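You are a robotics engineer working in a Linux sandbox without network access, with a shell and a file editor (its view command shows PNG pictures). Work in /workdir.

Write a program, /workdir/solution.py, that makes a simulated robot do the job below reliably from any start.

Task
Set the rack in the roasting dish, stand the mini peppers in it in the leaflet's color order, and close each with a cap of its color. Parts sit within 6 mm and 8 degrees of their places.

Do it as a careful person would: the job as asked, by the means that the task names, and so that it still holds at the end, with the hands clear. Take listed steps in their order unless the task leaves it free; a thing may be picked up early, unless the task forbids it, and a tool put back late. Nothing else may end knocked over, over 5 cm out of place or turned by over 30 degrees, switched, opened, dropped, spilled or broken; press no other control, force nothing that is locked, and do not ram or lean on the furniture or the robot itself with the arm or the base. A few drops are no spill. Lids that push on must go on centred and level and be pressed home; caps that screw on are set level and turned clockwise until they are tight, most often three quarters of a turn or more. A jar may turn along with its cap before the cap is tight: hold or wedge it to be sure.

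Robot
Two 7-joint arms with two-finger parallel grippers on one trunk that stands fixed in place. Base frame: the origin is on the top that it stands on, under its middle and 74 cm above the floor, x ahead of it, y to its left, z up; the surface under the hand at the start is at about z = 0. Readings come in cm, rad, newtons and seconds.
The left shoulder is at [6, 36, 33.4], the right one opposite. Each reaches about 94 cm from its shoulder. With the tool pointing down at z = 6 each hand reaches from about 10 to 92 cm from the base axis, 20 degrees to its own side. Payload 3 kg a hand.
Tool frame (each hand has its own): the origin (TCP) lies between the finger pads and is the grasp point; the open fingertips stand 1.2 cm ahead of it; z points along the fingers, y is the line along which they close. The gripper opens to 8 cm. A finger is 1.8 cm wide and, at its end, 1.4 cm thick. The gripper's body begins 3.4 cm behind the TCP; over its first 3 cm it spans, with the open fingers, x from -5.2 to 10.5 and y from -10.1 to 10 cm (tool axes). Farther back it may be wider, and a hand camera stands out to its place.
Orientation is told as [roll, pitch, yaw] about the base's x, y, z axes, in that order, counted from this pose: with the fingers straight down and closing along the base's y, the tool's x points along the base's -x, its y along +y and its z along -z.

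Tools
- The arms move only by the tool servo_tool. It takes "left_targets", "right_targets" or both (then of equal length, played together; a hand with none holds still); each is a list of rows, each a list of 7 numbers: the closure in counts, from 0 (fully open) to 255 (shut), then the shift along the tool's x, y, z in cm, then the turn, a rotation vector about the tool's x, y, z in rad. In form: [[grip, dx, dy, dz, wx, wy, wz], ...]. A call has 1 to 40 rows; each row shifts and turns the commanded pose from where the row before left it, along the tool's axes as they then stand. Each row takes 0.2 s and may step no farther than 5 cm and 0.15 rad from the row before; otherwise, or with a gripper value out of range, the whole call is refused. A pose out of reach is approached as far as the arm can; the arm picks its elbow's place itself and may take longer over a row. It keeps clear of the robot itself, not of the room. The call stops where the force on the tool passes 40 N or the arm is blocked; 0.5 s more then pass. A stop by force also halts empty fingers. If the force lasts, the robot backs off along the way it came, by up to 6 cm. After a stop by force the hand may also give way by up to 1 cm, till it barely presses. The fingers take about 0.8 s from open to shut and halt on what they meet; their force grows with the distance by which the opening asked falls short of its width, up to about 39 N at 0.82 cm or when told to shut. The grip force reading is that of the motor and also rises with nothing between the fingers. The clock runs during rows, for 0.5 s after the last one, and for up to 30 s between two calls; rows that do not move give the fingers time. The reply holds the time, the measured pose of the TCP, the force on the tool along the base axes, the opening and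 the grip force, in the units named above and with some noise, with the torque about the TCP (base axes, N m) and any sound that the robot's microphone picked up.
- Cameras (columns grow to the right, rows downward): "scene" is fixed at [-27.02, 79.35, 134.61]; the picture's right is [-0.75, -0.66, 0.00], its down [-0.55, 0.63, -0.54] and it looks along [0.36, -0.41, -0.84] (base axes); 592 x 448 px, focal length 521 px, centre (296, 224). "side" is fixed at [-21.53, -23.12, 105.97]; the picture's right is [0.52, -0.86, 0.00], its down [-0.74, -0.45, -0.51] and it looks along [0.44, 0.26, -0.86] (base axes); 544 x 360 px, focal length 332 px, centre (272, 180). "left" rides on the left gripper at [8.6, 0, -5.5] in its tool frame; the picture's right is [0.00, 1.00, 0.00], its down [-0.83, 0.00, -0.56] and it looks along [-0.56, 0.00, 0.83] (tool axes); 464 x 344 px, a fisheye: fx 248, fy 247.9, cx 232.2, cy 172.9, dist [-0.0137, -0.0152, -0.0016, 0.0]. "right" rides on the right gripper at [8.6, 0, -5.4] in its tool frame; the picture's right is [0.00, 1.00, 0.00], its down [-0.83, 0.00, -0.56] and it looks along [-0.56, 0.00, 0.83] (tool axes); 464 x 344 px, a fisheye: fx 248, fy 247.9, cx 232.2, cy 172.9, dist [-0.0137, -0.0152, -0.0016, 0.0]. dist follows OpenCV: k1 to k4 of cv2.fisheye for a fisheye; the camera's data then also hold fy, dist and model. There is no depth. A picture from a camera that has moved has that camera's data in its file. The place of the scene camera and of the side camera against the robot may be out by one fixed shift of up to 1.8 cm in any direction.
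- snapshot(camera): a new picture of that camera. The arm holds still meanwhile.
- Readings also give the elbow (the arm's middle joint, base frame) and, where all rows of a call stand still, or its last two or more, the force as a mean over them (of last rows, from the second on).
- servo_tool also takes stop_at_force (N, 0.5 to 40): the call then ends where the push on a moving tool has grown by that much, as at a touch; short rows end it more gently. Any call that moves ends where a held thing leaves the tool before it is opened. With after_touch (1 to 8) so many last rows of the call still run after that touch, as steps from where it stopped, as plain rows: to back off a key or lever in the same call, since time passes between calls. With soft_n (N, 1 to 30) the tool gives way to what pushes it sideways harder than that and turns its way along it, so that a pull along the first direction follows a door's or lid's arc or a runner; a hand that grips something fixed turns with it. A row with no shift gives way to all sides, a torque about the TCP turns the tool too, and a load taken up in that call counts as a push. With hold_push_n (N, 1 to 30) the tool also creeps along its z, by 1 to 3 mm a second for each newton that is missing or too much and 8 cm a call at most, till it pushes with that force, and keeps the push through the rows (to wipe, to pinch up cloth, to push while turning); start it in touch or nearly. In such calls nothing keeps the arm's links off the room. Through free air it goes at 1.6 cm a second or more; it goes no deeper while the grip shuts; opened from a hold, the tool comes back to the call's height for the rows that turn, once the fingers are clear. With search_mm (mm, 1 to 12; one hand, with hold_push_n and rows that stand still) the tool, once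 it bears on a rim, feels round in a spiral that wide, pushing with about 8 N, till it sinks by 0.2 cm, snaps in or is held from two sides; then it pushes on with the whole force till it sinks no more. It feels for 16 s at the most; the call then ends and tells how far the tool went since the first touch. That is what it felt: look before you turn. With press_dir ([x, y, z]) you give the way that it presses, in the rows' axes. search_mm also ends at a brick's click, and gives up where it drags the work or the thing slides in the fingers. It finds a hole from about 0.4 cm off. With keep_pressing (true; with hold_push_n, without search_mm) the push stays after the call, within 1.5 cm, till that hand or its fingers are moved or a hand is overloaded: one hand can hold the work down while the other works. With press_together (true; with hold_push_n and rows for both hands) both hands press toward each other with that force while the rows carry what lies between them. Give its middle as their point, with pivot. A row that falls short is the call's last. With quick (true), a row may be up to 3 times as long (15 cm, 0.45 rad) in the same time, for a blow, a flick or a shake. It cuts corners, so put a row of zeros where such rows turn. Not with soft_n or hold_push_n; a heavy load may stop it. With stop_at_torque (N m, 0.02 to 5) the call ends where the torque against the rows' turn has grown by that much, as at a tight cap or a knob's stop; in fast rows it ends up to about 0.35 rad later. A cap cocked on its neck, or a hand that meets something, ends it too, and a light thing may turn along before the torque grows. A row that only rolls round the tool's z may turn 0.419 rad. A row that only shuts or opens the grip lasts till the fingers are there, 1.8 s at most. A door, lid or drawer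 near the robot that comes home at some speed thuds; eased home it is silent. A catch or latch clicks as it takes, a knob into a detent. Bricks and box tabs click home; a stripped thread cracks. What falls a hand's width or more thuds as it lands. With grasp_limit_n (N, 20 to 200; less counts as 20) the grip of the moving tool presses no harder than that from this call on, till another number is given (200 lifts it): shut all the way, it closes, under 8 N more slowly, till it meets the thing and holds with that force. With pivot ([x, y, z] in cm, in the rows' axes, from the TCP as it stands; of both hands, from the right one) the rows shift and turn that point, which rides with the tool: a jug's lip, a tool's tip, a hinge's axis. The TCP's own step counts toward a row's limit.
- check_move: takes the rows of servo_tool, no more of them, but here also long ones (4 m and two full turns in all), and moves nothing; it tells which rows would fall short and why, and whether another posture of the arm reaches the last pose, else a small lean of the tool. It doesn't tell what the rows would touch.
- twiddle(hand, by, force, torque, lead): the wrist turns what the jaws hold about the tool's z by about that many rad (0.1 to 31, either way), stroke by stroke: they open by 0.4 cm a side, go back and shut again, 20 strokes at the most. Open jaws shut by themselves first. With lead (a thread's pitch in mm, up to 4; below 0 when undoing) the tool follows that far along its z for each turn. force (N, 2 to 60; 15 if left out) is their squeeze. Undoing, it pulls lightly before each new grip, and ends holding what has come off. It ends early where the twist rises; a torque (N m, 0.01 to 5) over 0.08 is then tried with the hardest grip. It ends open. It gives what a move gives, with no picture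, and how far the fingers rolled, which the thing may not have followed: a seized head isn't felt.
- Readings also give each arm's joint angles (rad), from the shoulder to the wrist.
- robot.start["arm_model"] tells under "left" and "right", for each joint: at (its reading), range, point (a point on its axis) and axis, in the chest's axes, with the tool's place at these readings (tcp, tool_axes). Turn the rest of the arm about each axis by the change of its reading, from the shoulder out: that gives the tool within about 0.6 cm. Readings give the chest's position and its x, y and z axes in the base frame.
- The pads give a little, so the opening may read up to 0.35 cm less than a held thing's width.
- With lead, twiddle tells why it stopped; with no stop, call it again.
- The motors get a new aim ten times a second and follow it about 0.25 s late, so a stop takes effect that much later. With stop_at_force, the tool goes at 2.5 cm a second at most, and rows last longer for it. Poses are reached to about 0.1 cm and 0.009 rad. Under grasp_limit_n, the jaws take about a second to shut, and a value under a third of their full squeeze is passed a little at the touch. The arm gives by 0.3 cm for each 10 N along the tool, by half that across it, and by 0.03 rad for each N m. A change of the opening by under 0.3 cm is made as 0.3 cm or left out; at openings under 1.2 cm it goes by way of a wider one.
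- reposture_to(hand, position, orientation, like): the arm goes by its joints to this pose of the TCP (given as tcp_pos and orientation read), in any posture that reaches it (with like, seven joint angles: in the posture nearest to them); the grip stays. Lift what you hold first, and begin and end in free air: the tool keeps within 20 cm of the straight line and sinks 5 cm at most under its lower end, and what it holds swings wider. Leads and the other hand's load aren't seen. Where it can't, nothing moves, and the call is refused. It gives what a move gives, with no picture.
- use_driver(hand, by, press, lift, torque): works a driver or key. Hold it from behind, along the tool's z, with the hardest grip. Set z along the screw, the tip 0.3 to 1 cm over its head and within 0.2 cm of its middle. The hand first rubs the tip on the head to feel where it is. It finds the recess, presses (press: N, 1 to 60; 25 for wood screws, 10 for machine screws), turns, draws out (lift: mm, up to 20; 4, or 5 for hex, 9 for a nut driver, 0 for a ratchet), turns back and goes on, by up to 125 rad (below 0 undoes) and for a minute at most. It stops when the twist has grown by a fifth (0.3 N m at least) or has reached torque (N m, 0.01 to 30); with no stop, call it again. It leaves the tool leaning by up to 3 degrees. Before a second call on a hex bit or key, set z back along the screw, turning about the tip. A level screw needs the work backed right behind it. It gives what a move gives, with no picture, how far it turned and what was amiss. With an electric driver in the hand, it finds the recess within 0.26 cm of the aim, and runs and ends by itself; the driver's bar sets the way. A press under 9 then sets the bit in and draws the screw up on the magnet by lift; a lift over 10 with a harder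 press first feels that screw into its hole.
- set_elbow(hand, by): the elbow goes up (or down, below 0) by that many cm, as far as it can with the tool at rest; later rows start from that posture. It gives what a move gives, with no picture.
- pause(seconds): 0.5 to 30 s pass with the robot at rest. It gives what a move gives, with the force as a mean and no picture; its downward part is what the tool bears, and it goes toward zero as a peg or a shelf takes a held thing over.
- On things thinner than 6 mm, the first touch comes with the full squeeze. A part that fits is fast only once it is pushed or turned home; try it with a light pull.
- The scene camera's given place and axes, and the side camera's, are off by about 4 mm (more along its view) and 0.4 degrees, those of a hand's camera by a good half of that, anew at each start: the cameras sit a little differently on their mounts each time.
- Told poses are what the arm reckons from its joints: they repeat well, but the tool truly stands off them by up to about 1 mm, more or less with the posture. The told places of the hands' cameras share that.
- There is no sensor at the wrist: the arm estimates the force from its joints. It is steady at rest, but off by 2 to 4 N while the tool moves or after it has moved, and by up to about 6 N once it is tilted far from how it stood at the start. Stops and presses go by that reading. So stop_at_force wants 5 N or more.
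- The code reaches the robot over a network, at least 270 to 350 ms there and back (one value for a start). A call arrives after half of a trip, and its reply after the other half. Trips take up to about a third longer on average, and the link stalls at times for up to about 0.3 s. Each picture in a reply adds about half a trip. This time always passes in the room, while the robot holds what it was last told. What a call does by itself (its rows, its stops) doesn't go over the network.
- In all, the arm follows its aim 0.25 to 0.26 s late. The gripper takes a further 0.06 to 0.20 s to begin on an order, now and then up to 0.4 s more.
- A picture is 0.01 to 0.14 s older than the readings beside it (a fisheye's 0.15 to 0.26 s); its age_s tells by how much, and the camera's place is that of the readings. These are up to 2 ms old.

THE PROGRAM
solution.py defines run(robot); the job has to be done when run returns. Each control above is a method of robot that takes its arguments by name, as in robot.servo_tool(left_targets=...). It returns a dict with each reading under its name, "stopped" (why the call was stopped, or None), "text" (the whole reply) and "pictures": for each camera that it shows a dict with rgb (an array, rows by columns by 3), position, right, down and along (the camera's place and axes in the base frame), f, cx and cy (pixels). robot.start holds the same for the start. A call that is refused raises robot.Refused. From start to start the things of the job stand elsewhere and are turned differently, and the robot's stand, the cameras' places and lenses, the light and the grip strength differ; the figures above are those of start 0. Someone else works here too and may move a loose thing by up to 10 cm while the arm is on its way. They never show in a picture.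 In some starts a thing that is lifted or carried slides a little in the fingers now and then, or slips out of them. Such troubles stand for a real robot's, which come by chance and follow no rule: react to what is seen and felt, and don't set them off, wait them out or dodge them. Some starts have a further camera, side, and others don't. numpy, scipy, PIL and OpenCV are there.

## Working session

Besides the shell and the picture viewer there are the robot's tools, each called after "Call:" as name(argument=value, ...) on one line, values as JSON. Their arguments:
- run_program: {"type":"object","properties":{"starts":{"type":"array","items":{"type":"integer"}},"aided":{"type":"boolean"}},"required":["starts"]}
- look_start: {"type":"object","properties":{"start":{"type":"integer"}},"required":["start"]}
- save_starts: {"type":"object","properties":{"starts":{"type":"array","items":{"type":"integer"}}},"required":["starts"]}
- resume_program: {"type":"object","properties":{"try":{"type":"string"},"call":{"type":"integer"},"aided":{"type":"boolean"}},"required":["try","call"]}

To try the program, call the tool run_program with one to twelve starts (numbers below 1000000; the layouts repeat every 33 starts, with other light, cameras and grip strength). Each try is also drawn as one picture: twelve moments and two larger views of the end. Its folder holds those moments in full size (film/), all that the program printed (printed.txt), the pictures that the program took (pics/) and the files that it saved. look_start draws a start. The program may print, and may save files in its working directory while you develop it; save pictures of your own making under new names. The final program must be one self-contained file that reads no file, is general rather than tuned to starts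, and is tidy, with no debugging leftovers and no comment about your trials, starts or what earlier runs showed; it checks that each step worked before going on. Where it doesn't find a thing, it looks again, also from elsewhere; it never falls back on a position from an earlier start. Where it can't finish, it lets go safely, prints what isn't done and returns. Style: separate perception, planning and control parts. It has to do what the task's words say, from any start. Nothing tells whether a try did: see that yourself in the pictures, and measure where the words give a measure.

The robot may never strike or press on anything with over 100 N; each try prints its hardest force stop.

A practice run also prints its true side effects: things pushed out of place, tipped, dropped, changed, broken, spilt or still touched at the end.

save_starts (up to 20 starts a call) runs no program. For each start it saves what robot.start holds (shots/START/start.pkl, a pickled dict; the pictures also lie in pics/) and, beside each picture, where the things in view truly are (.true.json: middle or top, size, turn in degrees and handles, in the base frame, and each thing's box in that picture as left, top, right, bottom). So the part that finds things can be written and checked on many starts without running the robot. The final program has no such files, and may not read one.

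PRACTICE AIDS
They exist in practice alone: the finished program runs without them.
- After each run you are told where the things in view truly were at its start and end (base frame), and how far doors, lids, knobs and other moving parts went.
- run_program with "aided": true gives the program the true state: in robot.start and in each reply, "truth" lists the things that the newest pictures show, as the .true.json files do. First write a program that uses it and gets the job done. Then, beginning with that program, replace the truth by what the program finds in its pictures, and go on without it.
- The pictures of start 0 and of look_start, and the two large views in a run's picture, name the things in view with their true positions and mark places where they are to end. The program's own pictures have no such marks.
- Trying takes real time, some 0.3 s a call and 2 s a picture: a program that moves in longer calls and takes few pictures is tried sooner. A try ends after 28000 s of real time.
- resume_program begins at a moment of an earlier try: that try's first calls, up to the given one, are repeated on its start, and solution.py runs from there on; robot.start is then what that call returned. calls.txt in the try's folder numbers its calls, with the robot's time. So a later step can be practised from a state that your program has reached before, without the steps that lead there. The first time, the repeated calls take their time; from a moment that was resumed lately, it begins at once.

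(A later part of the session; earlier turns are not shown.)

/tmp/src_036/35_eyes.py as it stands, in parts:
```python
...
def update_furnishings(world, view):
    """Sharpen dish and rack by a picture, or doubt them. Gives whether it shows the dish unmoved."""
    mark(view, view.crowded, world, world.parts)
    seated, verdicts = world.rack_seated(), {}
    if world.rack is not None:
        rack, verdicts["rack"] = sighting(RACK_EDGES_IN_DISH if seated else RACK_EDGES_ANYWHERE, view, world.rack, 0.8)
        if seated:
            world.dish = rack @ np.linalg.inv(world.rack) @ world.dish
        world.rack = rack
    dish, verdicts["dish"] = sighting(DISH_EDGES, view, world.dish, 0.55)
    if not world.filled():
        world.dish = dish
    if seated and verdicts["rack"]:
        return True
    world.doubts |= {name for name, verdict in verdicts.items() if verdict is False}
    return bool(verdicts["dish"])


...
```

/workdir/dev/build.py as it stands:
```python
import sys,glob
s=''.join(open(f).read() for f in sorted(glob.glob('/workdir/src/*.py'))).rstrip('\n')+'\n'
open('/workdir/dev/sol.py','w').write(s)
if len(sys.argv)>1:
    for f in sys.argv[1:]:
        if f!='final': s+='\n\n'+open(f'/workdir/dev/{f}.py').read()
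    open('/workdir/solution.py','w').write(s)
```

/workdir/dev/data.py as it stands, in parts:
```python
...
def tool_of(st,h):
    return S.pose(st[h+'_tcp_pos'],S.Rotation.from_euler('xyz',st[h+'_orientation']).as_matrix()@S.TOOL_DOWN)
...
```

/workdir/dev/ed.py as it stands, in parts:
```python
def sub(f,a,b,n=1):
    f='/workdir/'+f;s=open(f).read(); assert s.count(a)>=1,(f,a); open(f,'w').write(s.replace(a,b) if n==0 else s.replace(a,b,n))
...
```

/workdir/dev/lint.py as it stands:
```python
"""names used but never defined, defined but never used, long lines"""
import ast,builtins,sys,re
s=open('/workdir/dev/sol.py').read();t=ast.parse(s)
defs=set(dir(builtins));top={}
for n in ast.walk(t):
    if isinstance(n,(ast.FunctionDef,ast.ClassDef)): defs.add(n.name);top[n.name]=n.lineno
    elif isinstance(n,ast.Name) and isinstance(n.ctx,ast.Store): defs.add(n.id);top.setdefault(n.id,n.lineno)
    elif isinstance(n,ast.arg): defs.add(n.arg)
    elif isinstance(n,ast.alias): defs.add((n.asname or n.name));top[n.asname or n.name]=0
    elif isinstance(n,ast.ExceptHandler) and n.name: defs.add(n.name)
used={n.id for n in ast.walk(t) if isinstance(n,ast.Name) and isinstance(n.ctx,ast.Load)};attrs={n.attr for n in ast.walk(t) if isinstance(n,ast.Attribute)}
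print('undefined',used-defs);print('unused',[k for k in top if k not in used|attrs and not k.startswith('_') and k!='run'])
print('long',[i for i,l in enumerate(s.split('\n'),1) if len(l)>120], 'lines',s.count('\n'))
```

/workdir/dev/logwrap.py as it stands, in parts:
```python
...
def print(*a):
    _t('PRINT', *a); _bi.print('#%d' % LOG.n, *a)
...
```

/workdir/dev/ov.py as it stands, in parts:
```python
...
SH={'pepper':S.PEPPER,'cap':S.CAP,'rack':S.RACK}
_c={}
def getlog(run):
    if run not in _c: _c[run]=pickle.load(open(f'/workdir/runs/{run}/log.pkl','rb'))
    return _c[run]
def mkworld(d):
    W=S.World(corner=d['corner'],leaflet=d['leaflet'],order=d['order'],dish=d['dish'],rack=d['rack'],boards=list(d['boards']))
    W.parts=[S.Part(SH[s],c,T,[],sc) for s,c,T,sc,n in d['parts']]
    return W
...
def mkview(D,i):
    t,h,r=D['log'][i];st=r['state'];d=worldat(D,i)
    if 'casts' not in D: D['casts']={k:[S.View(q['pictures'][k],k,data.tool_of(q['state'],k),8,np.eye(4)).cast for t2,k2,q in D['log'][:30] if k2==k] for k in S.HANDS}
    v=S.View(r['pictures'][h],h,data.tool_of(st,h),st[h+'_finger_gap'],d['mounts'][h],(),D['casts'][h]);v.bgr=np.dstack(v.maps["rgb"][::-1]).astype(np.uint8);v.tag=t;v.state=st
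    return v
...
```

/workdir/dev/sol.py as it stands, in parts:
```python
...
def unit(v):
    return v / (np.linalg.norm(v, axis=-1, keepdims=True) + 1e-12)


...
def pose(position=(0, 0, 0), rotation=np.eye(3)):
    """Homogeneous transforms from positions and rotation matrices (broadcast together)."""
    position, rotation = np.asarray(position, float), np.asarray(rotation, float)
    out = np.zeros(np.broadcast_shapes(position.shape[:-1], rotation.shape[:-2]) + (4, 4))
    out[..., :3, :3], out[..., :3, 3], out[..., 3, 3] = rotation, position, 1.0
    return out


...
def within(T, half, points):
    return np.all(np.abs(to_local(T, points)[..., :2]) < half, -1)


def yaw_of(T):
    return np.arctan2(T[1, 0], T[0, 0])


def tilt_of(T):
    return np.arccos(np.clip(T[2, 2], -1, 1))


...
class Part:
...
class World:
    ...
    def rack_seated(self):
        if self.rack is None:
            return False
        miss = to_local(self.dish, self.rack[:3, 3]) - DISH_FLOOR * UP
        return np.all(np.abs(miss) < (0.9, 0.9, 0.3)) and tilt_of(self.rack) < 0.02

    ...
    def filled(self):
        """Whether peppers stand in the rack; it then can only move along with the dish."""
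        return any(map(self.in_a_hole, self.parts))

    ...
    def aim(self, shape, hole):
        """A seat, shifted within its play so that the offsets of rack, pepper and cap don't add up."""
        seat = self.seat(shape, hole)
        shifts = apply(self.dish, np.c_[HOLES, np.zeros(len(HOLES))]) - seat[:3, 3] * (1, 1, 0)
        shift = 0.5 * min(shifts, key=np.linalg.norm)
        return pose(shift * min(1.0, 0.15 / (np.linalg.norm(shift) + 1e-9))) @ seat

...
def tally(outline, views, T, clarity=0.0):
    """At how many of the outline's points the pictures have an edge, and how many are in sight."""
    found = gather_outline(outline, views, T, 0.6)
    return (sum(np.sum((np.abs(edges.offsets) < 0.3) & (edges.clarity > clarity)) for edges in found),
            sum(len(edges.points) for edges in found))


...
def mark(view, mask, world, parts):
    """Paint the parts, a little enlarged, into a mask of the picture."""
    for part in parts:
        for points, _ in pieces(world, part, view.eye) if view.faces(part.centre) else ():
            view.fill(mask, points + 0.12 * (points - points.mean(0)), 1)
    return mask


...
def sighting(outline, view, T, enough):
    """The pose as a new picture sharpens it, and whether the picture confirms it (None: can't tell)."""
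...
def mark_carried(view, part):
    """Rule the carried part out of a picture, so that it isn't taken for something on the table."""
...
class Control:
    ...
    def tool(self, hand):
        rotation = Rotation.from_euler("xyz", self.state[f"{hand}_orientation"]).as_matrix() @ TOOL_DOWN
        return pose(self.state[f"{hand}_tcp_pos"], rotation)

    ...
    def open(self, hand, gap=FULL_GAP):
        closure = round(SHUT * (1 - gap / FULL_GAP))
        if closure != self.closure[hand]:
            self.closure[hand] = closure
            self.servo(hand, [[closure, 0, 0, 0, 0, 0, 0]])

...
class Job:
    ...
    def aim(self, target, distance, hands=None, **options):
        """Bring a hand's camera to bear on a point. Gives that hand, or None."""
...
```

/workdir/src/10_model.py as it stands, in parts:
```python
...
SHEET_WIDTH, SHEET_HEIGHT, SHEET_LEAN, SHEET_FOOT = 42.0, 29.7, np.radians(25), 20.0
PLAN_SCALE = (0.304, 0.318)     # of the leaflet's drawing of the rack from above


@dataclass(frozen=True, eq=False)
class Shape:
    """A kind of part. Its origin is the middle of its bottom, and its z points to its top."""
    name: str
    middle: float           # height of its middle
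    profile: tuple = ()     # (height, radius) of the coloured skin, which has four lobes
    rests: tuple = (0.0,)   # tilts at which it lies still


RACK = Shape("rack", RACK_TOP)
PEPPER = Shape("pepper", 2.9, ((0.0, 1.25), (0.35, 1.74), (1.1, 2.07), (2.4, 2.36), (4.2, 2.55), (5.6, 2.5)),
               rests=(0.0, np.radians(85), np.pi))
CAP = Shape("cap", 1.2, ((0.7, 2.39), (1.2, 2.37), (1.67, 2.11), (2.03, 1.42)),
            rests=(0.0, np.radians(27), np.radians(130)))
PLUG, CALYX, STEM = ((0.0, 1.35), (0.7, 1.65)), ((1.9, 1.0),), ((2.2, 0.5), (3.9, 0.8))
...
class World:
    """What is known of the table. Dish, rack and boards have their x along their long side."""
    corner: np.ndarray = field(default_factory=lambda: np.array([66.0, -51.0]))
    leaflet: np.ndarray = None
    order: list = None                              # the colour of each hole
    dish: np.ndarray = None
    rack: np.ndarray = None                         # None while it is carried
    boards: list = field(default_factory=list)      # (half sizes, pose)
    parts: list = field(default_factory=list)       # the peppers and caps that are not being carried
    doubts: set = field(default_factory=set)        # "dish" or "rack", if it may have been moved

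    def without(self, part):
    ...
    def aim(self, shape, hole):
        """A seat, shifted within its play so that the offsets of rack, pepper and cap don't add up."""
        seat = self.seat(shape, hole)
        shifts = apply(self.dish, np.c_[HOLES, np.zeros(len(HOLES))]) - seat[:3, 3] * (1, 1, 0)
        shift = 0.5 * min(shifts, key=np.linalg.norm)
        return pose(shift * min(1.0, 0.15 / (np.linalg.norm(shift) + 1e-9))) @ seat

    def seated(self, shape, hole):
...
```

View /workdir/view/a.png

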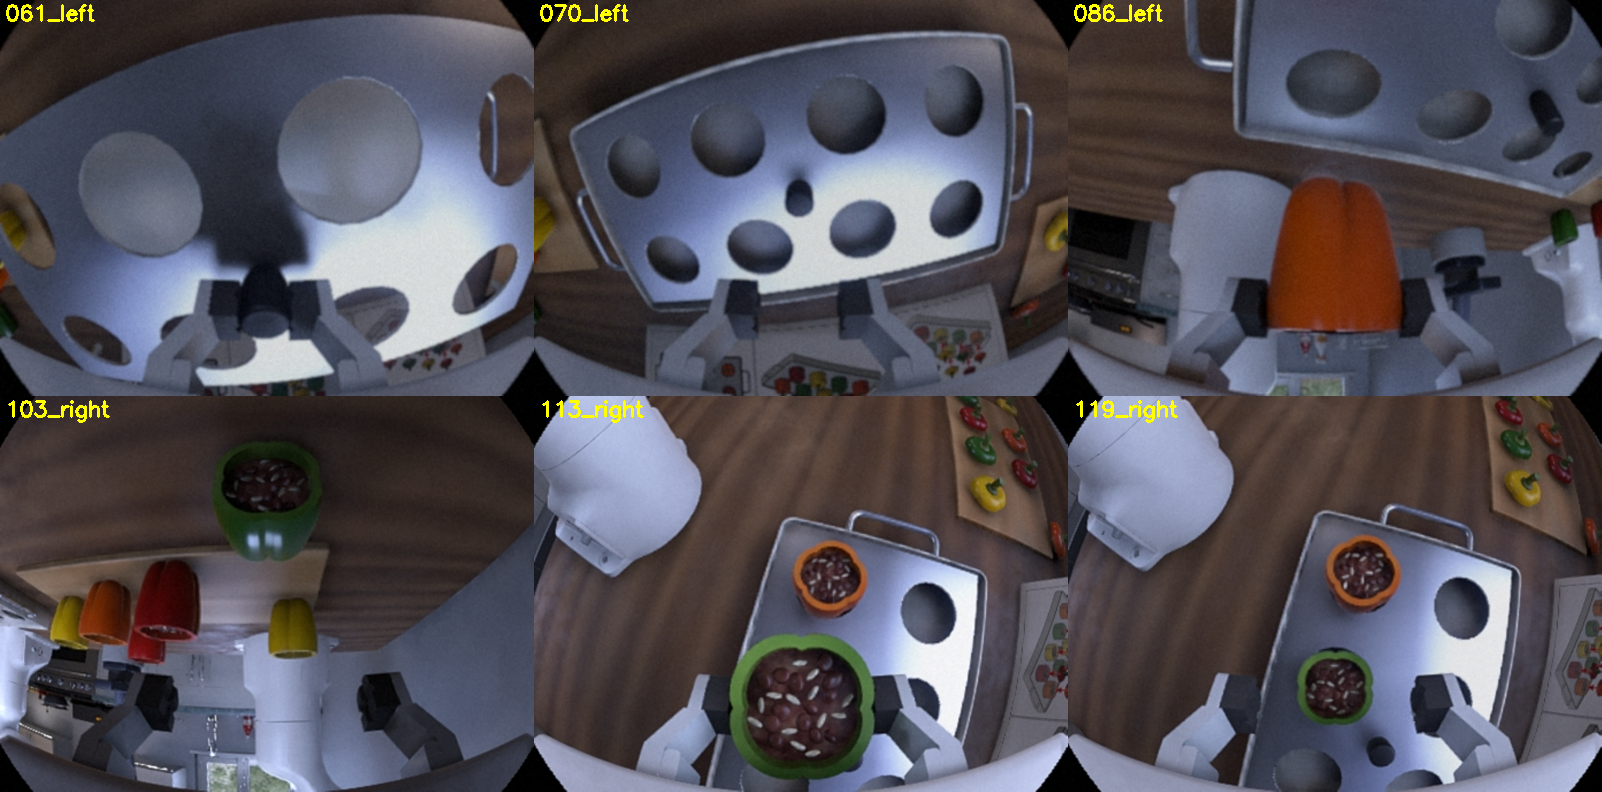

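```bash
cd /workdir/dev && export OMP_NUM_THREADS=1 && cat > q.py <<'EOF'
import sys,glob;sys.path.insert(0,'/workdir/dev')
from ov import *
import ov
np.set_printoptions(precision=2,suppress=True,linewidth=200)
runs=[r.split('/')[-1] for p in ('032','033','038','041') for r in sorted(glob.glob(f'/workdir/runs/{p}_*'))]
out=[]
for run in runs:
    try: D=getlog(run)
    except Exception as e: continue
    tr=lambda i,n:[t for t in (D['log'][i][2].get('truth') or []) if n in t['name']]
    ks=sorted(D['worlds'])
    held=[k for k in ks if D['worlds'][k]['load'] and D['worlds'][k]['load'][0]=='rack']
    if not held: continue
    k0,k1=held[0],held[-1]
    after=[k for k in ks if k>k1][0]
    if not tr(after,'dish') or not tr(after,'rack'): continue
    td=np.array(tr(after,'dish')[0]['centre'][:2]);trk=np.array(tr(after,'rack')[0]['centre'][:2])
    before=max(k for k in ks if k<k0); first=ks[0]
    e=lambda k:D['worlds'][k]['dish'][:2,3]-td
    hk=[k for k in held if tr(k,'rack')][-1]
    eh=D['worlds'][hk]['load'][2][:2,3]-tr(hk,'rack')[0]['centre'][:2]
    w=D['worlds'][after]
    print(run,'calib',e(first),'pick',e(before),'release',e(k1),D['log'][k1][1][0],'inhand',eh,'| true off',trk-td,'seen',w['rack'][:2,3]-w['dish'][:2,3])
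    out.append(np.r_[e(first),e(before),e(k1),eh,trk-td,w['rack'][:2,3]-w['dish'][:2,3]-(trk-td)])
    ov._c.clear()
out=np.array(out);ok=np.abs(out).max(1)<1
print(ok.sum(),'mean',out[ok].mean(0),'\nsd',out[ok].std(0))
EOF
python3 q.py
```

```text
032_start238 calib [ 0.04 -0.05] pick [ 0.04 -0.05] release [ 0.04 -0.05] r inhand [ 0.07 -0.08] | true off [-0.1  0. ] seen [-0.1  -0.02]
032_start243 calib [-0.19 -0.05] pick [-0.19 -0.05] release [-0.19 -0.05] r inhand [-0.11  0.12] | true off [-0.2 -0.1] seen [-0.18 -0.1 ]
032_start244 calib [0.08 0.06] pick [0.08 0.06] release [0.08 0.06] r inhand [0.13 0.03] | true off [-0.1  0.1] seen [-0.14  0.03]
032_start245 calib [ 0.09 -0.07] pick [ 0.09 -0.07] release [ 0.09 -0.07] r inhand [ 0.19 -0.04] | true off [-0.1 -0.1] seen [-0.09 -0.07]
032_start246 calib [-0.1  0.1] pick [-0.1  0.1] release [-0.1  0.1] r inhand [-0.11  0.26] | true off [-0.1 -0.1] seen [-0.09 -0.05]
032_start247 calib [-0.07  0.11] pick [-0.07  0.11] release [-0.07  0.11] r inhand [ 0.03 -0.  ] | true off [0.1 0.1] seen [0.1  0.03]
032_start248 calib [-0.09 -0.09] pick [-0.09 -0.09] release [-0.09 -0.09] r inhand [-0.06 -0.11] | true off [-0.2  0.1] seen [-0.21  0.  ]
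032_start249 calib [-0.04 -0.1 ] pick [-0.04 -0.1 ] release [-0.04 -0.1 ] r inhand [-0.07  0.02] | true off [ 0.1 -0.2] seen [ 0.03 -0.14]
032_start250 calib [-0.16  0.06] pick [-0.16  0.06] release [-0.16  0.06] r inhand [-0.01 -0.13] | true off [0.  0.2] seen [-0.07  0.13]
032_start251 calib [-0.03  0.17] pick [-0.03  0.17] release [-0.03  0.17] r inhand [0.18 0.17] | true off [ 0.  -0.1] seen [ 0.   -0.14]
032_start252 calib [-0.15 -0.05] pick [-0.15 -0.05] release [-0.15 -0.05] r inhand [-0.04 -0.01] | true off [-0.1  0.1] seen [-0.09  0.07]
033_start253 calib [-0.04 -0.11] pick [-0.04 -0.11] release [-0.04 -0.11] r inhand [ 0.06 -0.04] | true off [-0.1  0. ] seen [-0.04 -0.  ]
033_start254 calib [0.1  0.28] pick [0.1  0.28] release [0.1  0.28] r inhand [0.02 0.18] | true off [0.  0.2] seen [-0.02  0.12]
033_start255 calib [-0.11  0.07] pick [-0.11  0.07] release [-0.11  0.07] r inhand [-0.13  0.04] | true off [0.1 0. ] seen [0.11 0.  ]
033_start256 calib [ 0.11 -0.04] pick [ 0.11 -0.04] release [ 0.11 -0.04] r inhand [ 0.07 -0.01] | true off [0.1 0.1] seen [0.01 0.08]
033_start257 calib [-0.01  0.13] pick [-0.01  0.13] release [-0.01  0.13] r inhand [0.09 0.18] | true off [-0.1 -0.1] seen [-0.09 -0.11]
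033_start258 calib [-0.07  0.08] pick [-0.07  0.08] release [-0.07  0.08] r inhand [-0.06  0.12] | true off [ 0.1 -0.1] seen [ 0.05 -0.02]
033_start259 calib [0.04 0.01] pick [-0.05 -0.03] release [-0.05 -0.03] r inhand [ 0.1  -0.07] | true off [-0.1 -0.1] seen [-0.18 -0.09]
033_start260 calib [-0.05 -0.08] pick [-0.05 -0.08] release [-0.05 -0.08] r inhand [0.04 0.01] | true off [-0.2 -0.1] seen [-0.23 -0.08]
033_start261 calib [-0.06 -0.08] pick [-0.06 -0.08] release [-0.06 -0.08] r inhand [-0.04  0.07] | true off [ 0.  -0.2] seen [-0.04 -0.15]
033_start262 calib [ 0.04 -0.16] pick [ 0.04 -0.16] release [ 0.04 -0.16] r inhand [ 0.1 -0. ] | true off [-0.1 -0.1] seen [-0.08 -0.09]
033_start263 calib [-0.15  0.13] pick [-0.15  0.13] release [-0.15  0.13] r inhand [-0.13  0.2 ] | true off [ 0.  -0.1] seen [ 0.02 -0.11]
038_start287 calib [-0.04  0.  ] pick [-0.04  0.  ] release [-0.04  0.  ] r inhand [-0.02  0.15] | true off [-0.2 -0.1] seen [-0.2  -0.09]
038_start288 calib [-0.1   0.08] pick [-0.1   0.08] release [-0.1   0.08] r inhand [0.01 0.1 ] | true off [0. 0.] seen [-0.02 -0.09]
038_start290 calib [0.04 0.04] pick [0.04 0.04] release [0.04 0.04] r inhand [0.16 0.07] | true off [ 0.1 -0.1] seen [ 0.1  -0.09]
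038_start291 calib [-0.02  0.08] pick [-0.02  0.08] release [-0.02  0.08] r inhand [-0.06  0.23] | true off [ 0.1 -0.1] seen [ 0.09 -0.05]
038_start292 calib [ 0.12 -0.01] pick [ 0.12 -0.01] release [ 0.12 -0.01] r inhand [0.18 0.13] | true off [-0.2 -0.2] seen [-0.2  -0.17]
038_start293 calib [ 0.16 -0.14] pick [ 0.16 -0.14] release [ 0.16 -0.14] r inhand [0.25 0.03] | true off [ 0.  -0.2] seen [-0.03 -0.14]
038_start294 calib [-0.06 -0.18] pick [-0.06 -0.18] release [-0.06 -0.18] r inhand [-0.18  0.04] | true off [ 0.1 -0.2] seen [ 0.04 -0.11]
038_start295 calib [-0.03  0.03] pick [-0.03  0.03] release [-0.03  0.03] r inhand [0.02 0.09] | true off [ 0.  -0.1] seen [ 0.02 -0.08]
038_start296 calib [ 0.11 -0.07] pick [ 0.11 -0.07] release [ 0.11 -0.07] r inhand [ 0.14 -0.02] | true off [0. 0.] seen [-0.07 -0.02]
041_start301 calib [-0.14  0.08] pick [-0.14  0.08] release [-0.14  0.08] r inhand [-0.07  0.08] | true off [-0.1 -0.1] seen [-0.06 -0.07]
041_start311 calib [-0.09 -0.01] pick [-0.09 -0.01] release [-0.09 -0.01] r inhand [0.05 0.03] | true off [ 0.  -0.1] seen [-0.03 -0.08]
041_start320 calib [ 0.12 -0.07] pick [ 0.12 -0.07] release [ 0.12 -0.07] r inhand [ 0.1  -0.08] | true off [0. 0.] seen [ 0.01 -0.01]
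34 mean [-0.02  0.   -0.03  0.   -0.03  0.    0.03  0.05 -0.04 -0.05 -0.01 -0.  ] 
sd [0.09 0.1  0.09 0.1  0.09 0.1  0.1  0.1  0.1  0.11 0.03 0.05]
```

```bash
cd /workdir/dev && export OMP_NUM_THREADS=1 && cat > q.py <<'EOF'
import sys,glob;sys.path.insert(0,'/workdir/dev')
from ov import *
import ov,pickle
np.set_printoptions(precision=2,suppress=True,linewidth=200)
runs=[r.split('/')[-1] for p in ('032','033','041') for r in sorted(glob.glob(f'/workdir/runs/{p}_*'))]
out=[]
for run in runs:
    D=getlog(run)
    tr=lambda i,n:[t for t in (D['log'][i][2].get('truth') or []) if n in t['name']]
    ks=sorted(D['worlds'])
    for k,k2 in zip(ks,ks[1:]):
        w,w2=D['worlds'][k],D['worlds'][k2]
        if not w['load'] or w2['load'] or w['load'][0]=='rack' or w['rack'] is None: continue
        sh=SH[w['load'][0]];T=w['load'][2];c=T[:3,3]+sh.middle*T[:3,2]
        if not S.within(w['dish'],S.DISH_HALF,c): continue
        ts=tr(k,'mini' if sh is S.PEPPER else 'cap')
        if not ts or not tr(k,'rack'): continue
        t=max(ts,key=lambda t:t['centre'][2])
        if t['centre'][2]<9: continue
        h=D['log'][k][1];tool=data.tool_of(D['log'][k][2]['state'],h)
        mid=2.8 if sh is S.PEPPER else 2.0
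        e=T[:3,3]+mid*T[:3,2]-t['centre']
        er=np.r_[w['rack'][:2,3]-tr(k,'rack')[0]['centre'][:2],0]
        y=S.unit(tool[:3,1]*(1,1,0));x=np.cross(y,(0,0,1));x*=np.sign(x@(D['log'][k][2]['pictures'][h]['position']-c))
        pitch=np.degrees(np.arctan2(tool[:3,2]@x,-tool[2,2]))
        out.append([sh is S.PEPPER,h=='left',pitch,e@x,e@y,e[2],(e-er)@x,(e-er)@y,np.degrees(S.tilt_of(T)),t['tilt'],w['load'][3]])
    ov._c.clear()
out=np.array(out);pickle.dump(out,open('/tmp/aim.pkl','wb'))
for p in (1,0):
  for lo,hi in ((-90,-25),(-25,-5),(-5,5),(5,25),(25,90)):
    o=out[(out[:,0]==p)&(out[:,2]>=lo)&(out[:,2]<hi)]
    if len(o): print('pepper' if p else 'cap',lo,hi,len(o),'mean',o[:,3:].mean(0),'sd',o[:,3:8].std(0),'max',np.abs(o[:,6:8]).max(0))
EOF
python3 q.py
```

```text
pepper -90 -25 20 mean [-0.15  0.02 -0.04 -0.15  0.01  3.39  3.35  0.97] sd [0.21 0.09 0.08 0.2  0.08] max [0.48 0.19]
pepper -25 -5 33 mean [-0.08  0.01 -0.01 -0.03  0.02  1.71  1.24  0.96] sd [0.14 0.11 0.08 0.11 0.07] max [0.25 0.19]
pepper 5 25 71 mean [-0.05  0.03 -0.08 -0.06 -0.01  1.75  1.63  0.94] sd [0.14 0.08 0.19 0.12 0.09] max [0.63 0.25]
pepper 25 90 51 mean [-0.02  0.05 -0.32 -0.03  0.03  1.96  2.27  0.96] sd [0.08 0.1  0.16 0.09 0.09] max [0.25 0.29]
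cap -90 -25 15 mean [-0.06  0.03 -0.14 -0.03  0.07  3.19  3.47  0.92] sd [0.16 0.05 0.11 0.19 0.14] max [0.38 0.27]
cap -25 -5 21 mean [-0.09  0.04 -0.08 -0.05  0.1   5.16  6.1   0.91] sd [0.14 0.07 0.08 0.16 0.1 ] max [0.38 0.28]
cap -5 5 46 mean [-0.02  0.04 -0.02 -0.04  0.06  2.25  1.87  0.92] sd [0.11 0.07 0.07 0.11 0.08] max [0.28 0.29]
cap 5 25 44 mean [-0.03  0.01 -0.   -0.06  0.01  2.88  3.3   0.91] sd [0.11 0.09 0.11 0.1  0.11] max [0.44 0.28]
cap 25 90 49 mean [-0.1   0.05 -0.06 -0.12  0.01  4.25  2.78  0.94] sd [0.12 0.1  0.12 0.12 0.08] max [0.29 0.19]
```

```bash
cd /workdir/dev && export OMP_NUM_THREADS=1 && cat > q.py <<'EOF'
import sys,glob;sys.path.insert(0,'/workdir/dev')
from ov import *
import ov,pickle
np.set_printoptions(precision=2,suppress=True,linewidth=200)
runs=[r.split('/')[-1] for p in ('032','033','041') for r in sorted(glob.glob(f'/workdir/runs/{p}_*'))]
out=[]
for ri,run in enumerate(runs):
    D=getlog(run)
    tr=lambda i,n:[t for t in (D['log'][i][2].get('truth') or []) if n in t['name']]
    ks=sorted(D['worlds'])
    for k0,k in zip(ks,ks[1:]):
        w=D['worlds'][k];W=mkworld(D['worlds'][k0])
        if W.rack is None or not W.rack_seated() or not W.filled() or not tr(k,'rack') or not tr(k,'dish'): continue
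        v=mkview(D,k);l=w['load']
        if l: S.mark_carried(v,S.Part(SH[l[0]],l[1],l[2]))
        S.mark(v,v.crowded,W,W.parts)
        rack,a=S.sighting(S.RACK_EDGES_IN_DISH,v,W.rack,0.8)
        if not a: continue
        dish,b=S.sighting(S.DISH_EDGES,v,rack@np.linalg.inv(W.rack)@W.dish,0.55)
        if not b or np.linalg.norm(rack[:3,3]-v.eye)>40: continue
        t=np.subtract(tr(k,'rack')[0]['centre'],tr(k,'dish')[0]['centre'])[:2]
        out.append([ri,k,sum(map(W.in_a_hole,W.parts)),*S.tally(S.RACK_EDGES_IN_DISH,[v],rack,0.5),*S.tally(S.DISH_EDGES,[v],dish,0.5),*(rack[:2,3]-dish[:2,3]-t),*(W.rack[:2,3]-W.dish[:2,3]-t),np.degrees(S.yaw_of(rack)-S.yaw_of(dish))])
    ov._c.clear()
out=np.array(out);pickle.dump(out,open('/tmp/rel.pkl','wb'))
for n in range(1,9):
    o=out[out[:,2]==n]
    if len(o): print(n,len(o),'tallies',o[:,3:7].mean(0),'new mean',o[:,7:9].mean(0),'sd',o[:,7:9].std(0),'max',np.abs(o[:,7:9]).max(0),'| kept sd',o[:,9:11].std(0),'max',np.abs(o[:,9:11]).max(0))
EOF
python3 q.py
```

```text
1 38 tallies [47.05 47.89 43.97 47.  ] new mean [ 0.   -0.04] sd [0.04 0.08] max [0.1  0.18] | kept sd [0.05 0.05] max [0.11 0.11]
2 41 tallies [51.07 52.02 43.15 45.49] new mean [-0.01 -0.01] sd [0.03 0.06] max [0.09 0.17] | kept sd [0.06 0.05] max [0.14 0.11]
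3 36 tallies [50.78 51.61 50.44 52.53] new mean [-0.02  0.03] sd [0.06 0.05] max [0.23 0.12] | kept sd [0.06 0.05] max [0.21 0.11]
4 30 tallies [46.   46.57 50.53 52.7 ] new mean [0.   0.02] sd [0.05 0.06] max [0.14 0.11] | kept sd [0.06 0.04] max [0.21 0.11]
5 20 tallies [33.1  33.85 42.05 45.5 ] new mean [0.01 0.01] sd [0.05 0.04] max [0.12 0.13] | kept sd [0.06 0.05] max [0.21 0.11]
6 8 tallies [28.25 28.5  39.38 45.5 ] new mean [0.   0.01] sd [0.06 0.03] max [0.1  0.06] | kept sd [0.05 0.06] max [0.09 0.11]
```

```bash
cd /workdir/dev && cat ed.py | head -20; cat > x.py <<'EOF'
from ed import *
sub('10_model.py','''    rests: tuple = (0.0,)   # tilts at which it lies still
''','''    rests: tuple = (0.0,)   # tilts at which it lies still
    play: float = 0.3       # how far off the middle of its seat it may be set down
''')
sub('10_model.py','''rests=(0.0, np.radians(85), np.pi))''','''rests=(0.0, np.radians(85), np.pi), play=0.25)''')
sub('10_model.py','''rests=(0.0, np.radians(27), np.radians(130)))''','''rests=(0.0, np.radians(27), np.radians(130)), play=0.15)''')
sub('10_model.py','''        shift = 0.5 * min(shifts, key=np.linalg.norm)
        return pose(shift * min(1.0, 0.15 / (np.linalg.norm(shift) + 1e-9))) @ seat
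''','''        shift = min(shifts, key=np.linalg.norm)
        return pose(shift * shape.play / max(np.linalg.norm(shift), RACK.play)) @ seat
''')
sub('10_model.py','''    corner: np.ndarray = field(default_factory=lambda: np.array([66.0, -51.0]))
''','''    corner: np.ndarray = field(default_factory=NEAR_CORNER.copy)
''')
sub('10_model.py','''of the leaflet's drawing of the rack from above
''','''of the leaflet's drawing of the rack from above
NEAR_CORNER = np.array([66.0, -51.0])   # until the walls have been seen, the arms keep within this
''')
sub('35_eyes.py','''    if not world.filled():
        world.dish = dish
    if seated and''','''    if not world.filled() or verdicts["rack"]:
        world.dish = dish
    if seated and''')
EOF
python3 x.py; grep -n "corner" ../src/*.py | cut -c1-170
```

```text
def sub(f,a,b,n=1):
    f='/workdir/'+f;s=open(f).read(); assert s.count(a)>=1,(f,a); open(f,'w').write(s.replace(a,b) if n==0 else s.replace(a,b,n))
def between(f,a,b,new):
    """replace from the start of a up to (not including) b"""
    f='/workdir/'+f;s=open(f).read();i=s.index(a);j=s.index(b,i) if b else len(s);open(f,'w').write(s[:i]+new+s[j:])
../src/10_model.py:80:    corner: np.ndarray = field(default_factory=lambda: np.array([66.0, -51.0]))
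../src/20_view.py:118:        corners = cv2.convexHull(np.round(self.project(points) * 16).astype(np.int32))
../src/20_view.py:119:        cv2.fillConvexPoly(image, corners, int(value), cv2.LINE_8, 4)
../src/25_things.py:29:def rectangle(half, z, corner=1.0):
../src/25_things.py:32:        side((corner - x, s * y, z), (x - corner, s * y, z), (0, s, 0)),
../src/25_things.py:33:        side((s * x, corner - y, z), (s * x, y - corner, z), (s, 0, 0)))])
../src/25_things.py:155:def find_corner(views):
../src/30_parts.py:73:        dish, corner = self.world.dish, np.array([*DISH_HALF, DISH_RIM])
../src/30_parts.py:75:        if np.any((np.abs(spot) > corner) & (eye * np.sign(spot) < corner)):
../src/30_parts.py:76:            nearby = np.clip(spot + grid((-5, 5), (-5, 5), (-9, 9)), corner * (-1, -1, 0), corner)
../src/30_parts.py:306:            if size > 1.1 and np.sum(disc & (mask > 0)) > 0.7 * radius ** 2 and spot[0] < world.corner[0] + 3:
../src/35_eyes.py:25:    world.corner = find_corner(views)
../src/35_eyes.py:28:        spots = spots[(spots[:, 0] > 26) & (spots[:, 0] < world.corner[0] - 10)]
../src/45_solids.py:82:    wall_x, wall_y = world.corner + (1.0, -0.4)
../src/50_plan.py:119:    def rest(self, corner):
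../src/50_plan.py:122:        spots = [(x + ahead, max(y + np.sign(y) * 25, corner[1] + 17), z + 10) for ahead in (30, 36)]
../src/60_transfer.py:21:    lean moves that spot toward the lower corner of pitched pads."""
../src/80_job.py:209:        self.rests = {hand: self.space(hand).rest(self.world.corner) for hand in HANDS}Traceback (most recent call last):
  File "/workdir/dev/x.py", line 2, in <module>
    sub('10_model.py','''    rests: tuple = (0.0,)   # tilts at which it lies still
    ~~~^^^^^^^^^^^^^^^^^^^^^^^^^^^^^^^^^^^^^^^^^^^^^^^^^^^^^^^^^^^^^^^^^^^^^^^^^^^^
    ''','''    rests: tuple = (0.0,)   # tilts at which it lies still
    ^^^^^^^^^^^^^^^^^^^^^^^^^^^^^^^^^^^^^^^^^^^^^^^^^^^^^^^^^^^^^^^^^
        play: float = 0.3       # how far off the middle of its seat it may be set down
        ^^^^^^^^^^^^^^^^^^^^^^^^^^^^^^^^^^^^^^^^^^^^^^^^^^^^^^^^^^^^^^^^^^^^^^^^^^^^^^^
    ''')
    ^^^^
  File "/workdir/dev/ed.py", line 2, in sub
    f='/workdir/'+f;s=open(f).read(); assert s.count(a)>=1,(f,a); open(f,'w').write(s.replace(a,b) if n==0 else s.replace(a,b,n))
                      ~~~~^^^
FileNotFoundError: [Errno 2] No such file or directory: '/workdir/10_model.py'
```

```bash
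cd /workdir/dev && sed -i "s/sub('\([0-9]\)/sub('src\/\1/" x.py && python3 x.py && cd .. && python3 dev/build.py logwrap && python3 dev/lint.py; diff /tmp/final_v1.py dev/sol.py
```

```text
undefined set()
unused []
long [] lines 2627
134a135
> NEAR_CORNER = np.array([66.0, -51.0])   # until the walls have been seen, the arms keep within this
143a145
>     play: float = 0.3       # how far off the middle of its seat it may be set down
148c150
<                rests=(0.0, np.radians(85), np.pi))
---
>                rests=(0.0, np.radians(85), np.pi), play=0.25)
150c152
<             rests=(0.0, np.radians(27), np.radians(130)))
---
>             rests=(0.0, np.radians(27), np.radians(130)), play=0.15)
201c203
<     corner: np.ndarray = field(default_factory=lambda: np.array([66.0, -51.0]))
---
>     corner: np.ndarray = field(default_factory=NEAR_CORNER.copy)
268,269c270,271
<         shift = 0.5 * min(shifts, key=np.linalg.norm)
<         return pose(shift * min(1.0, 0.15 / (np.linalg.norm(shift) + 1e-9))) @ seat
---
>         shift = min(shifts, key=np.linalg.norm)
>         return pose(shift * shape.play / max(np.linalg.norm(shift), RACK.play)) @ seat
1184c1186
<     if not world.filled():
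---
>     if not world.filled() or verdicts["rack"]:
```

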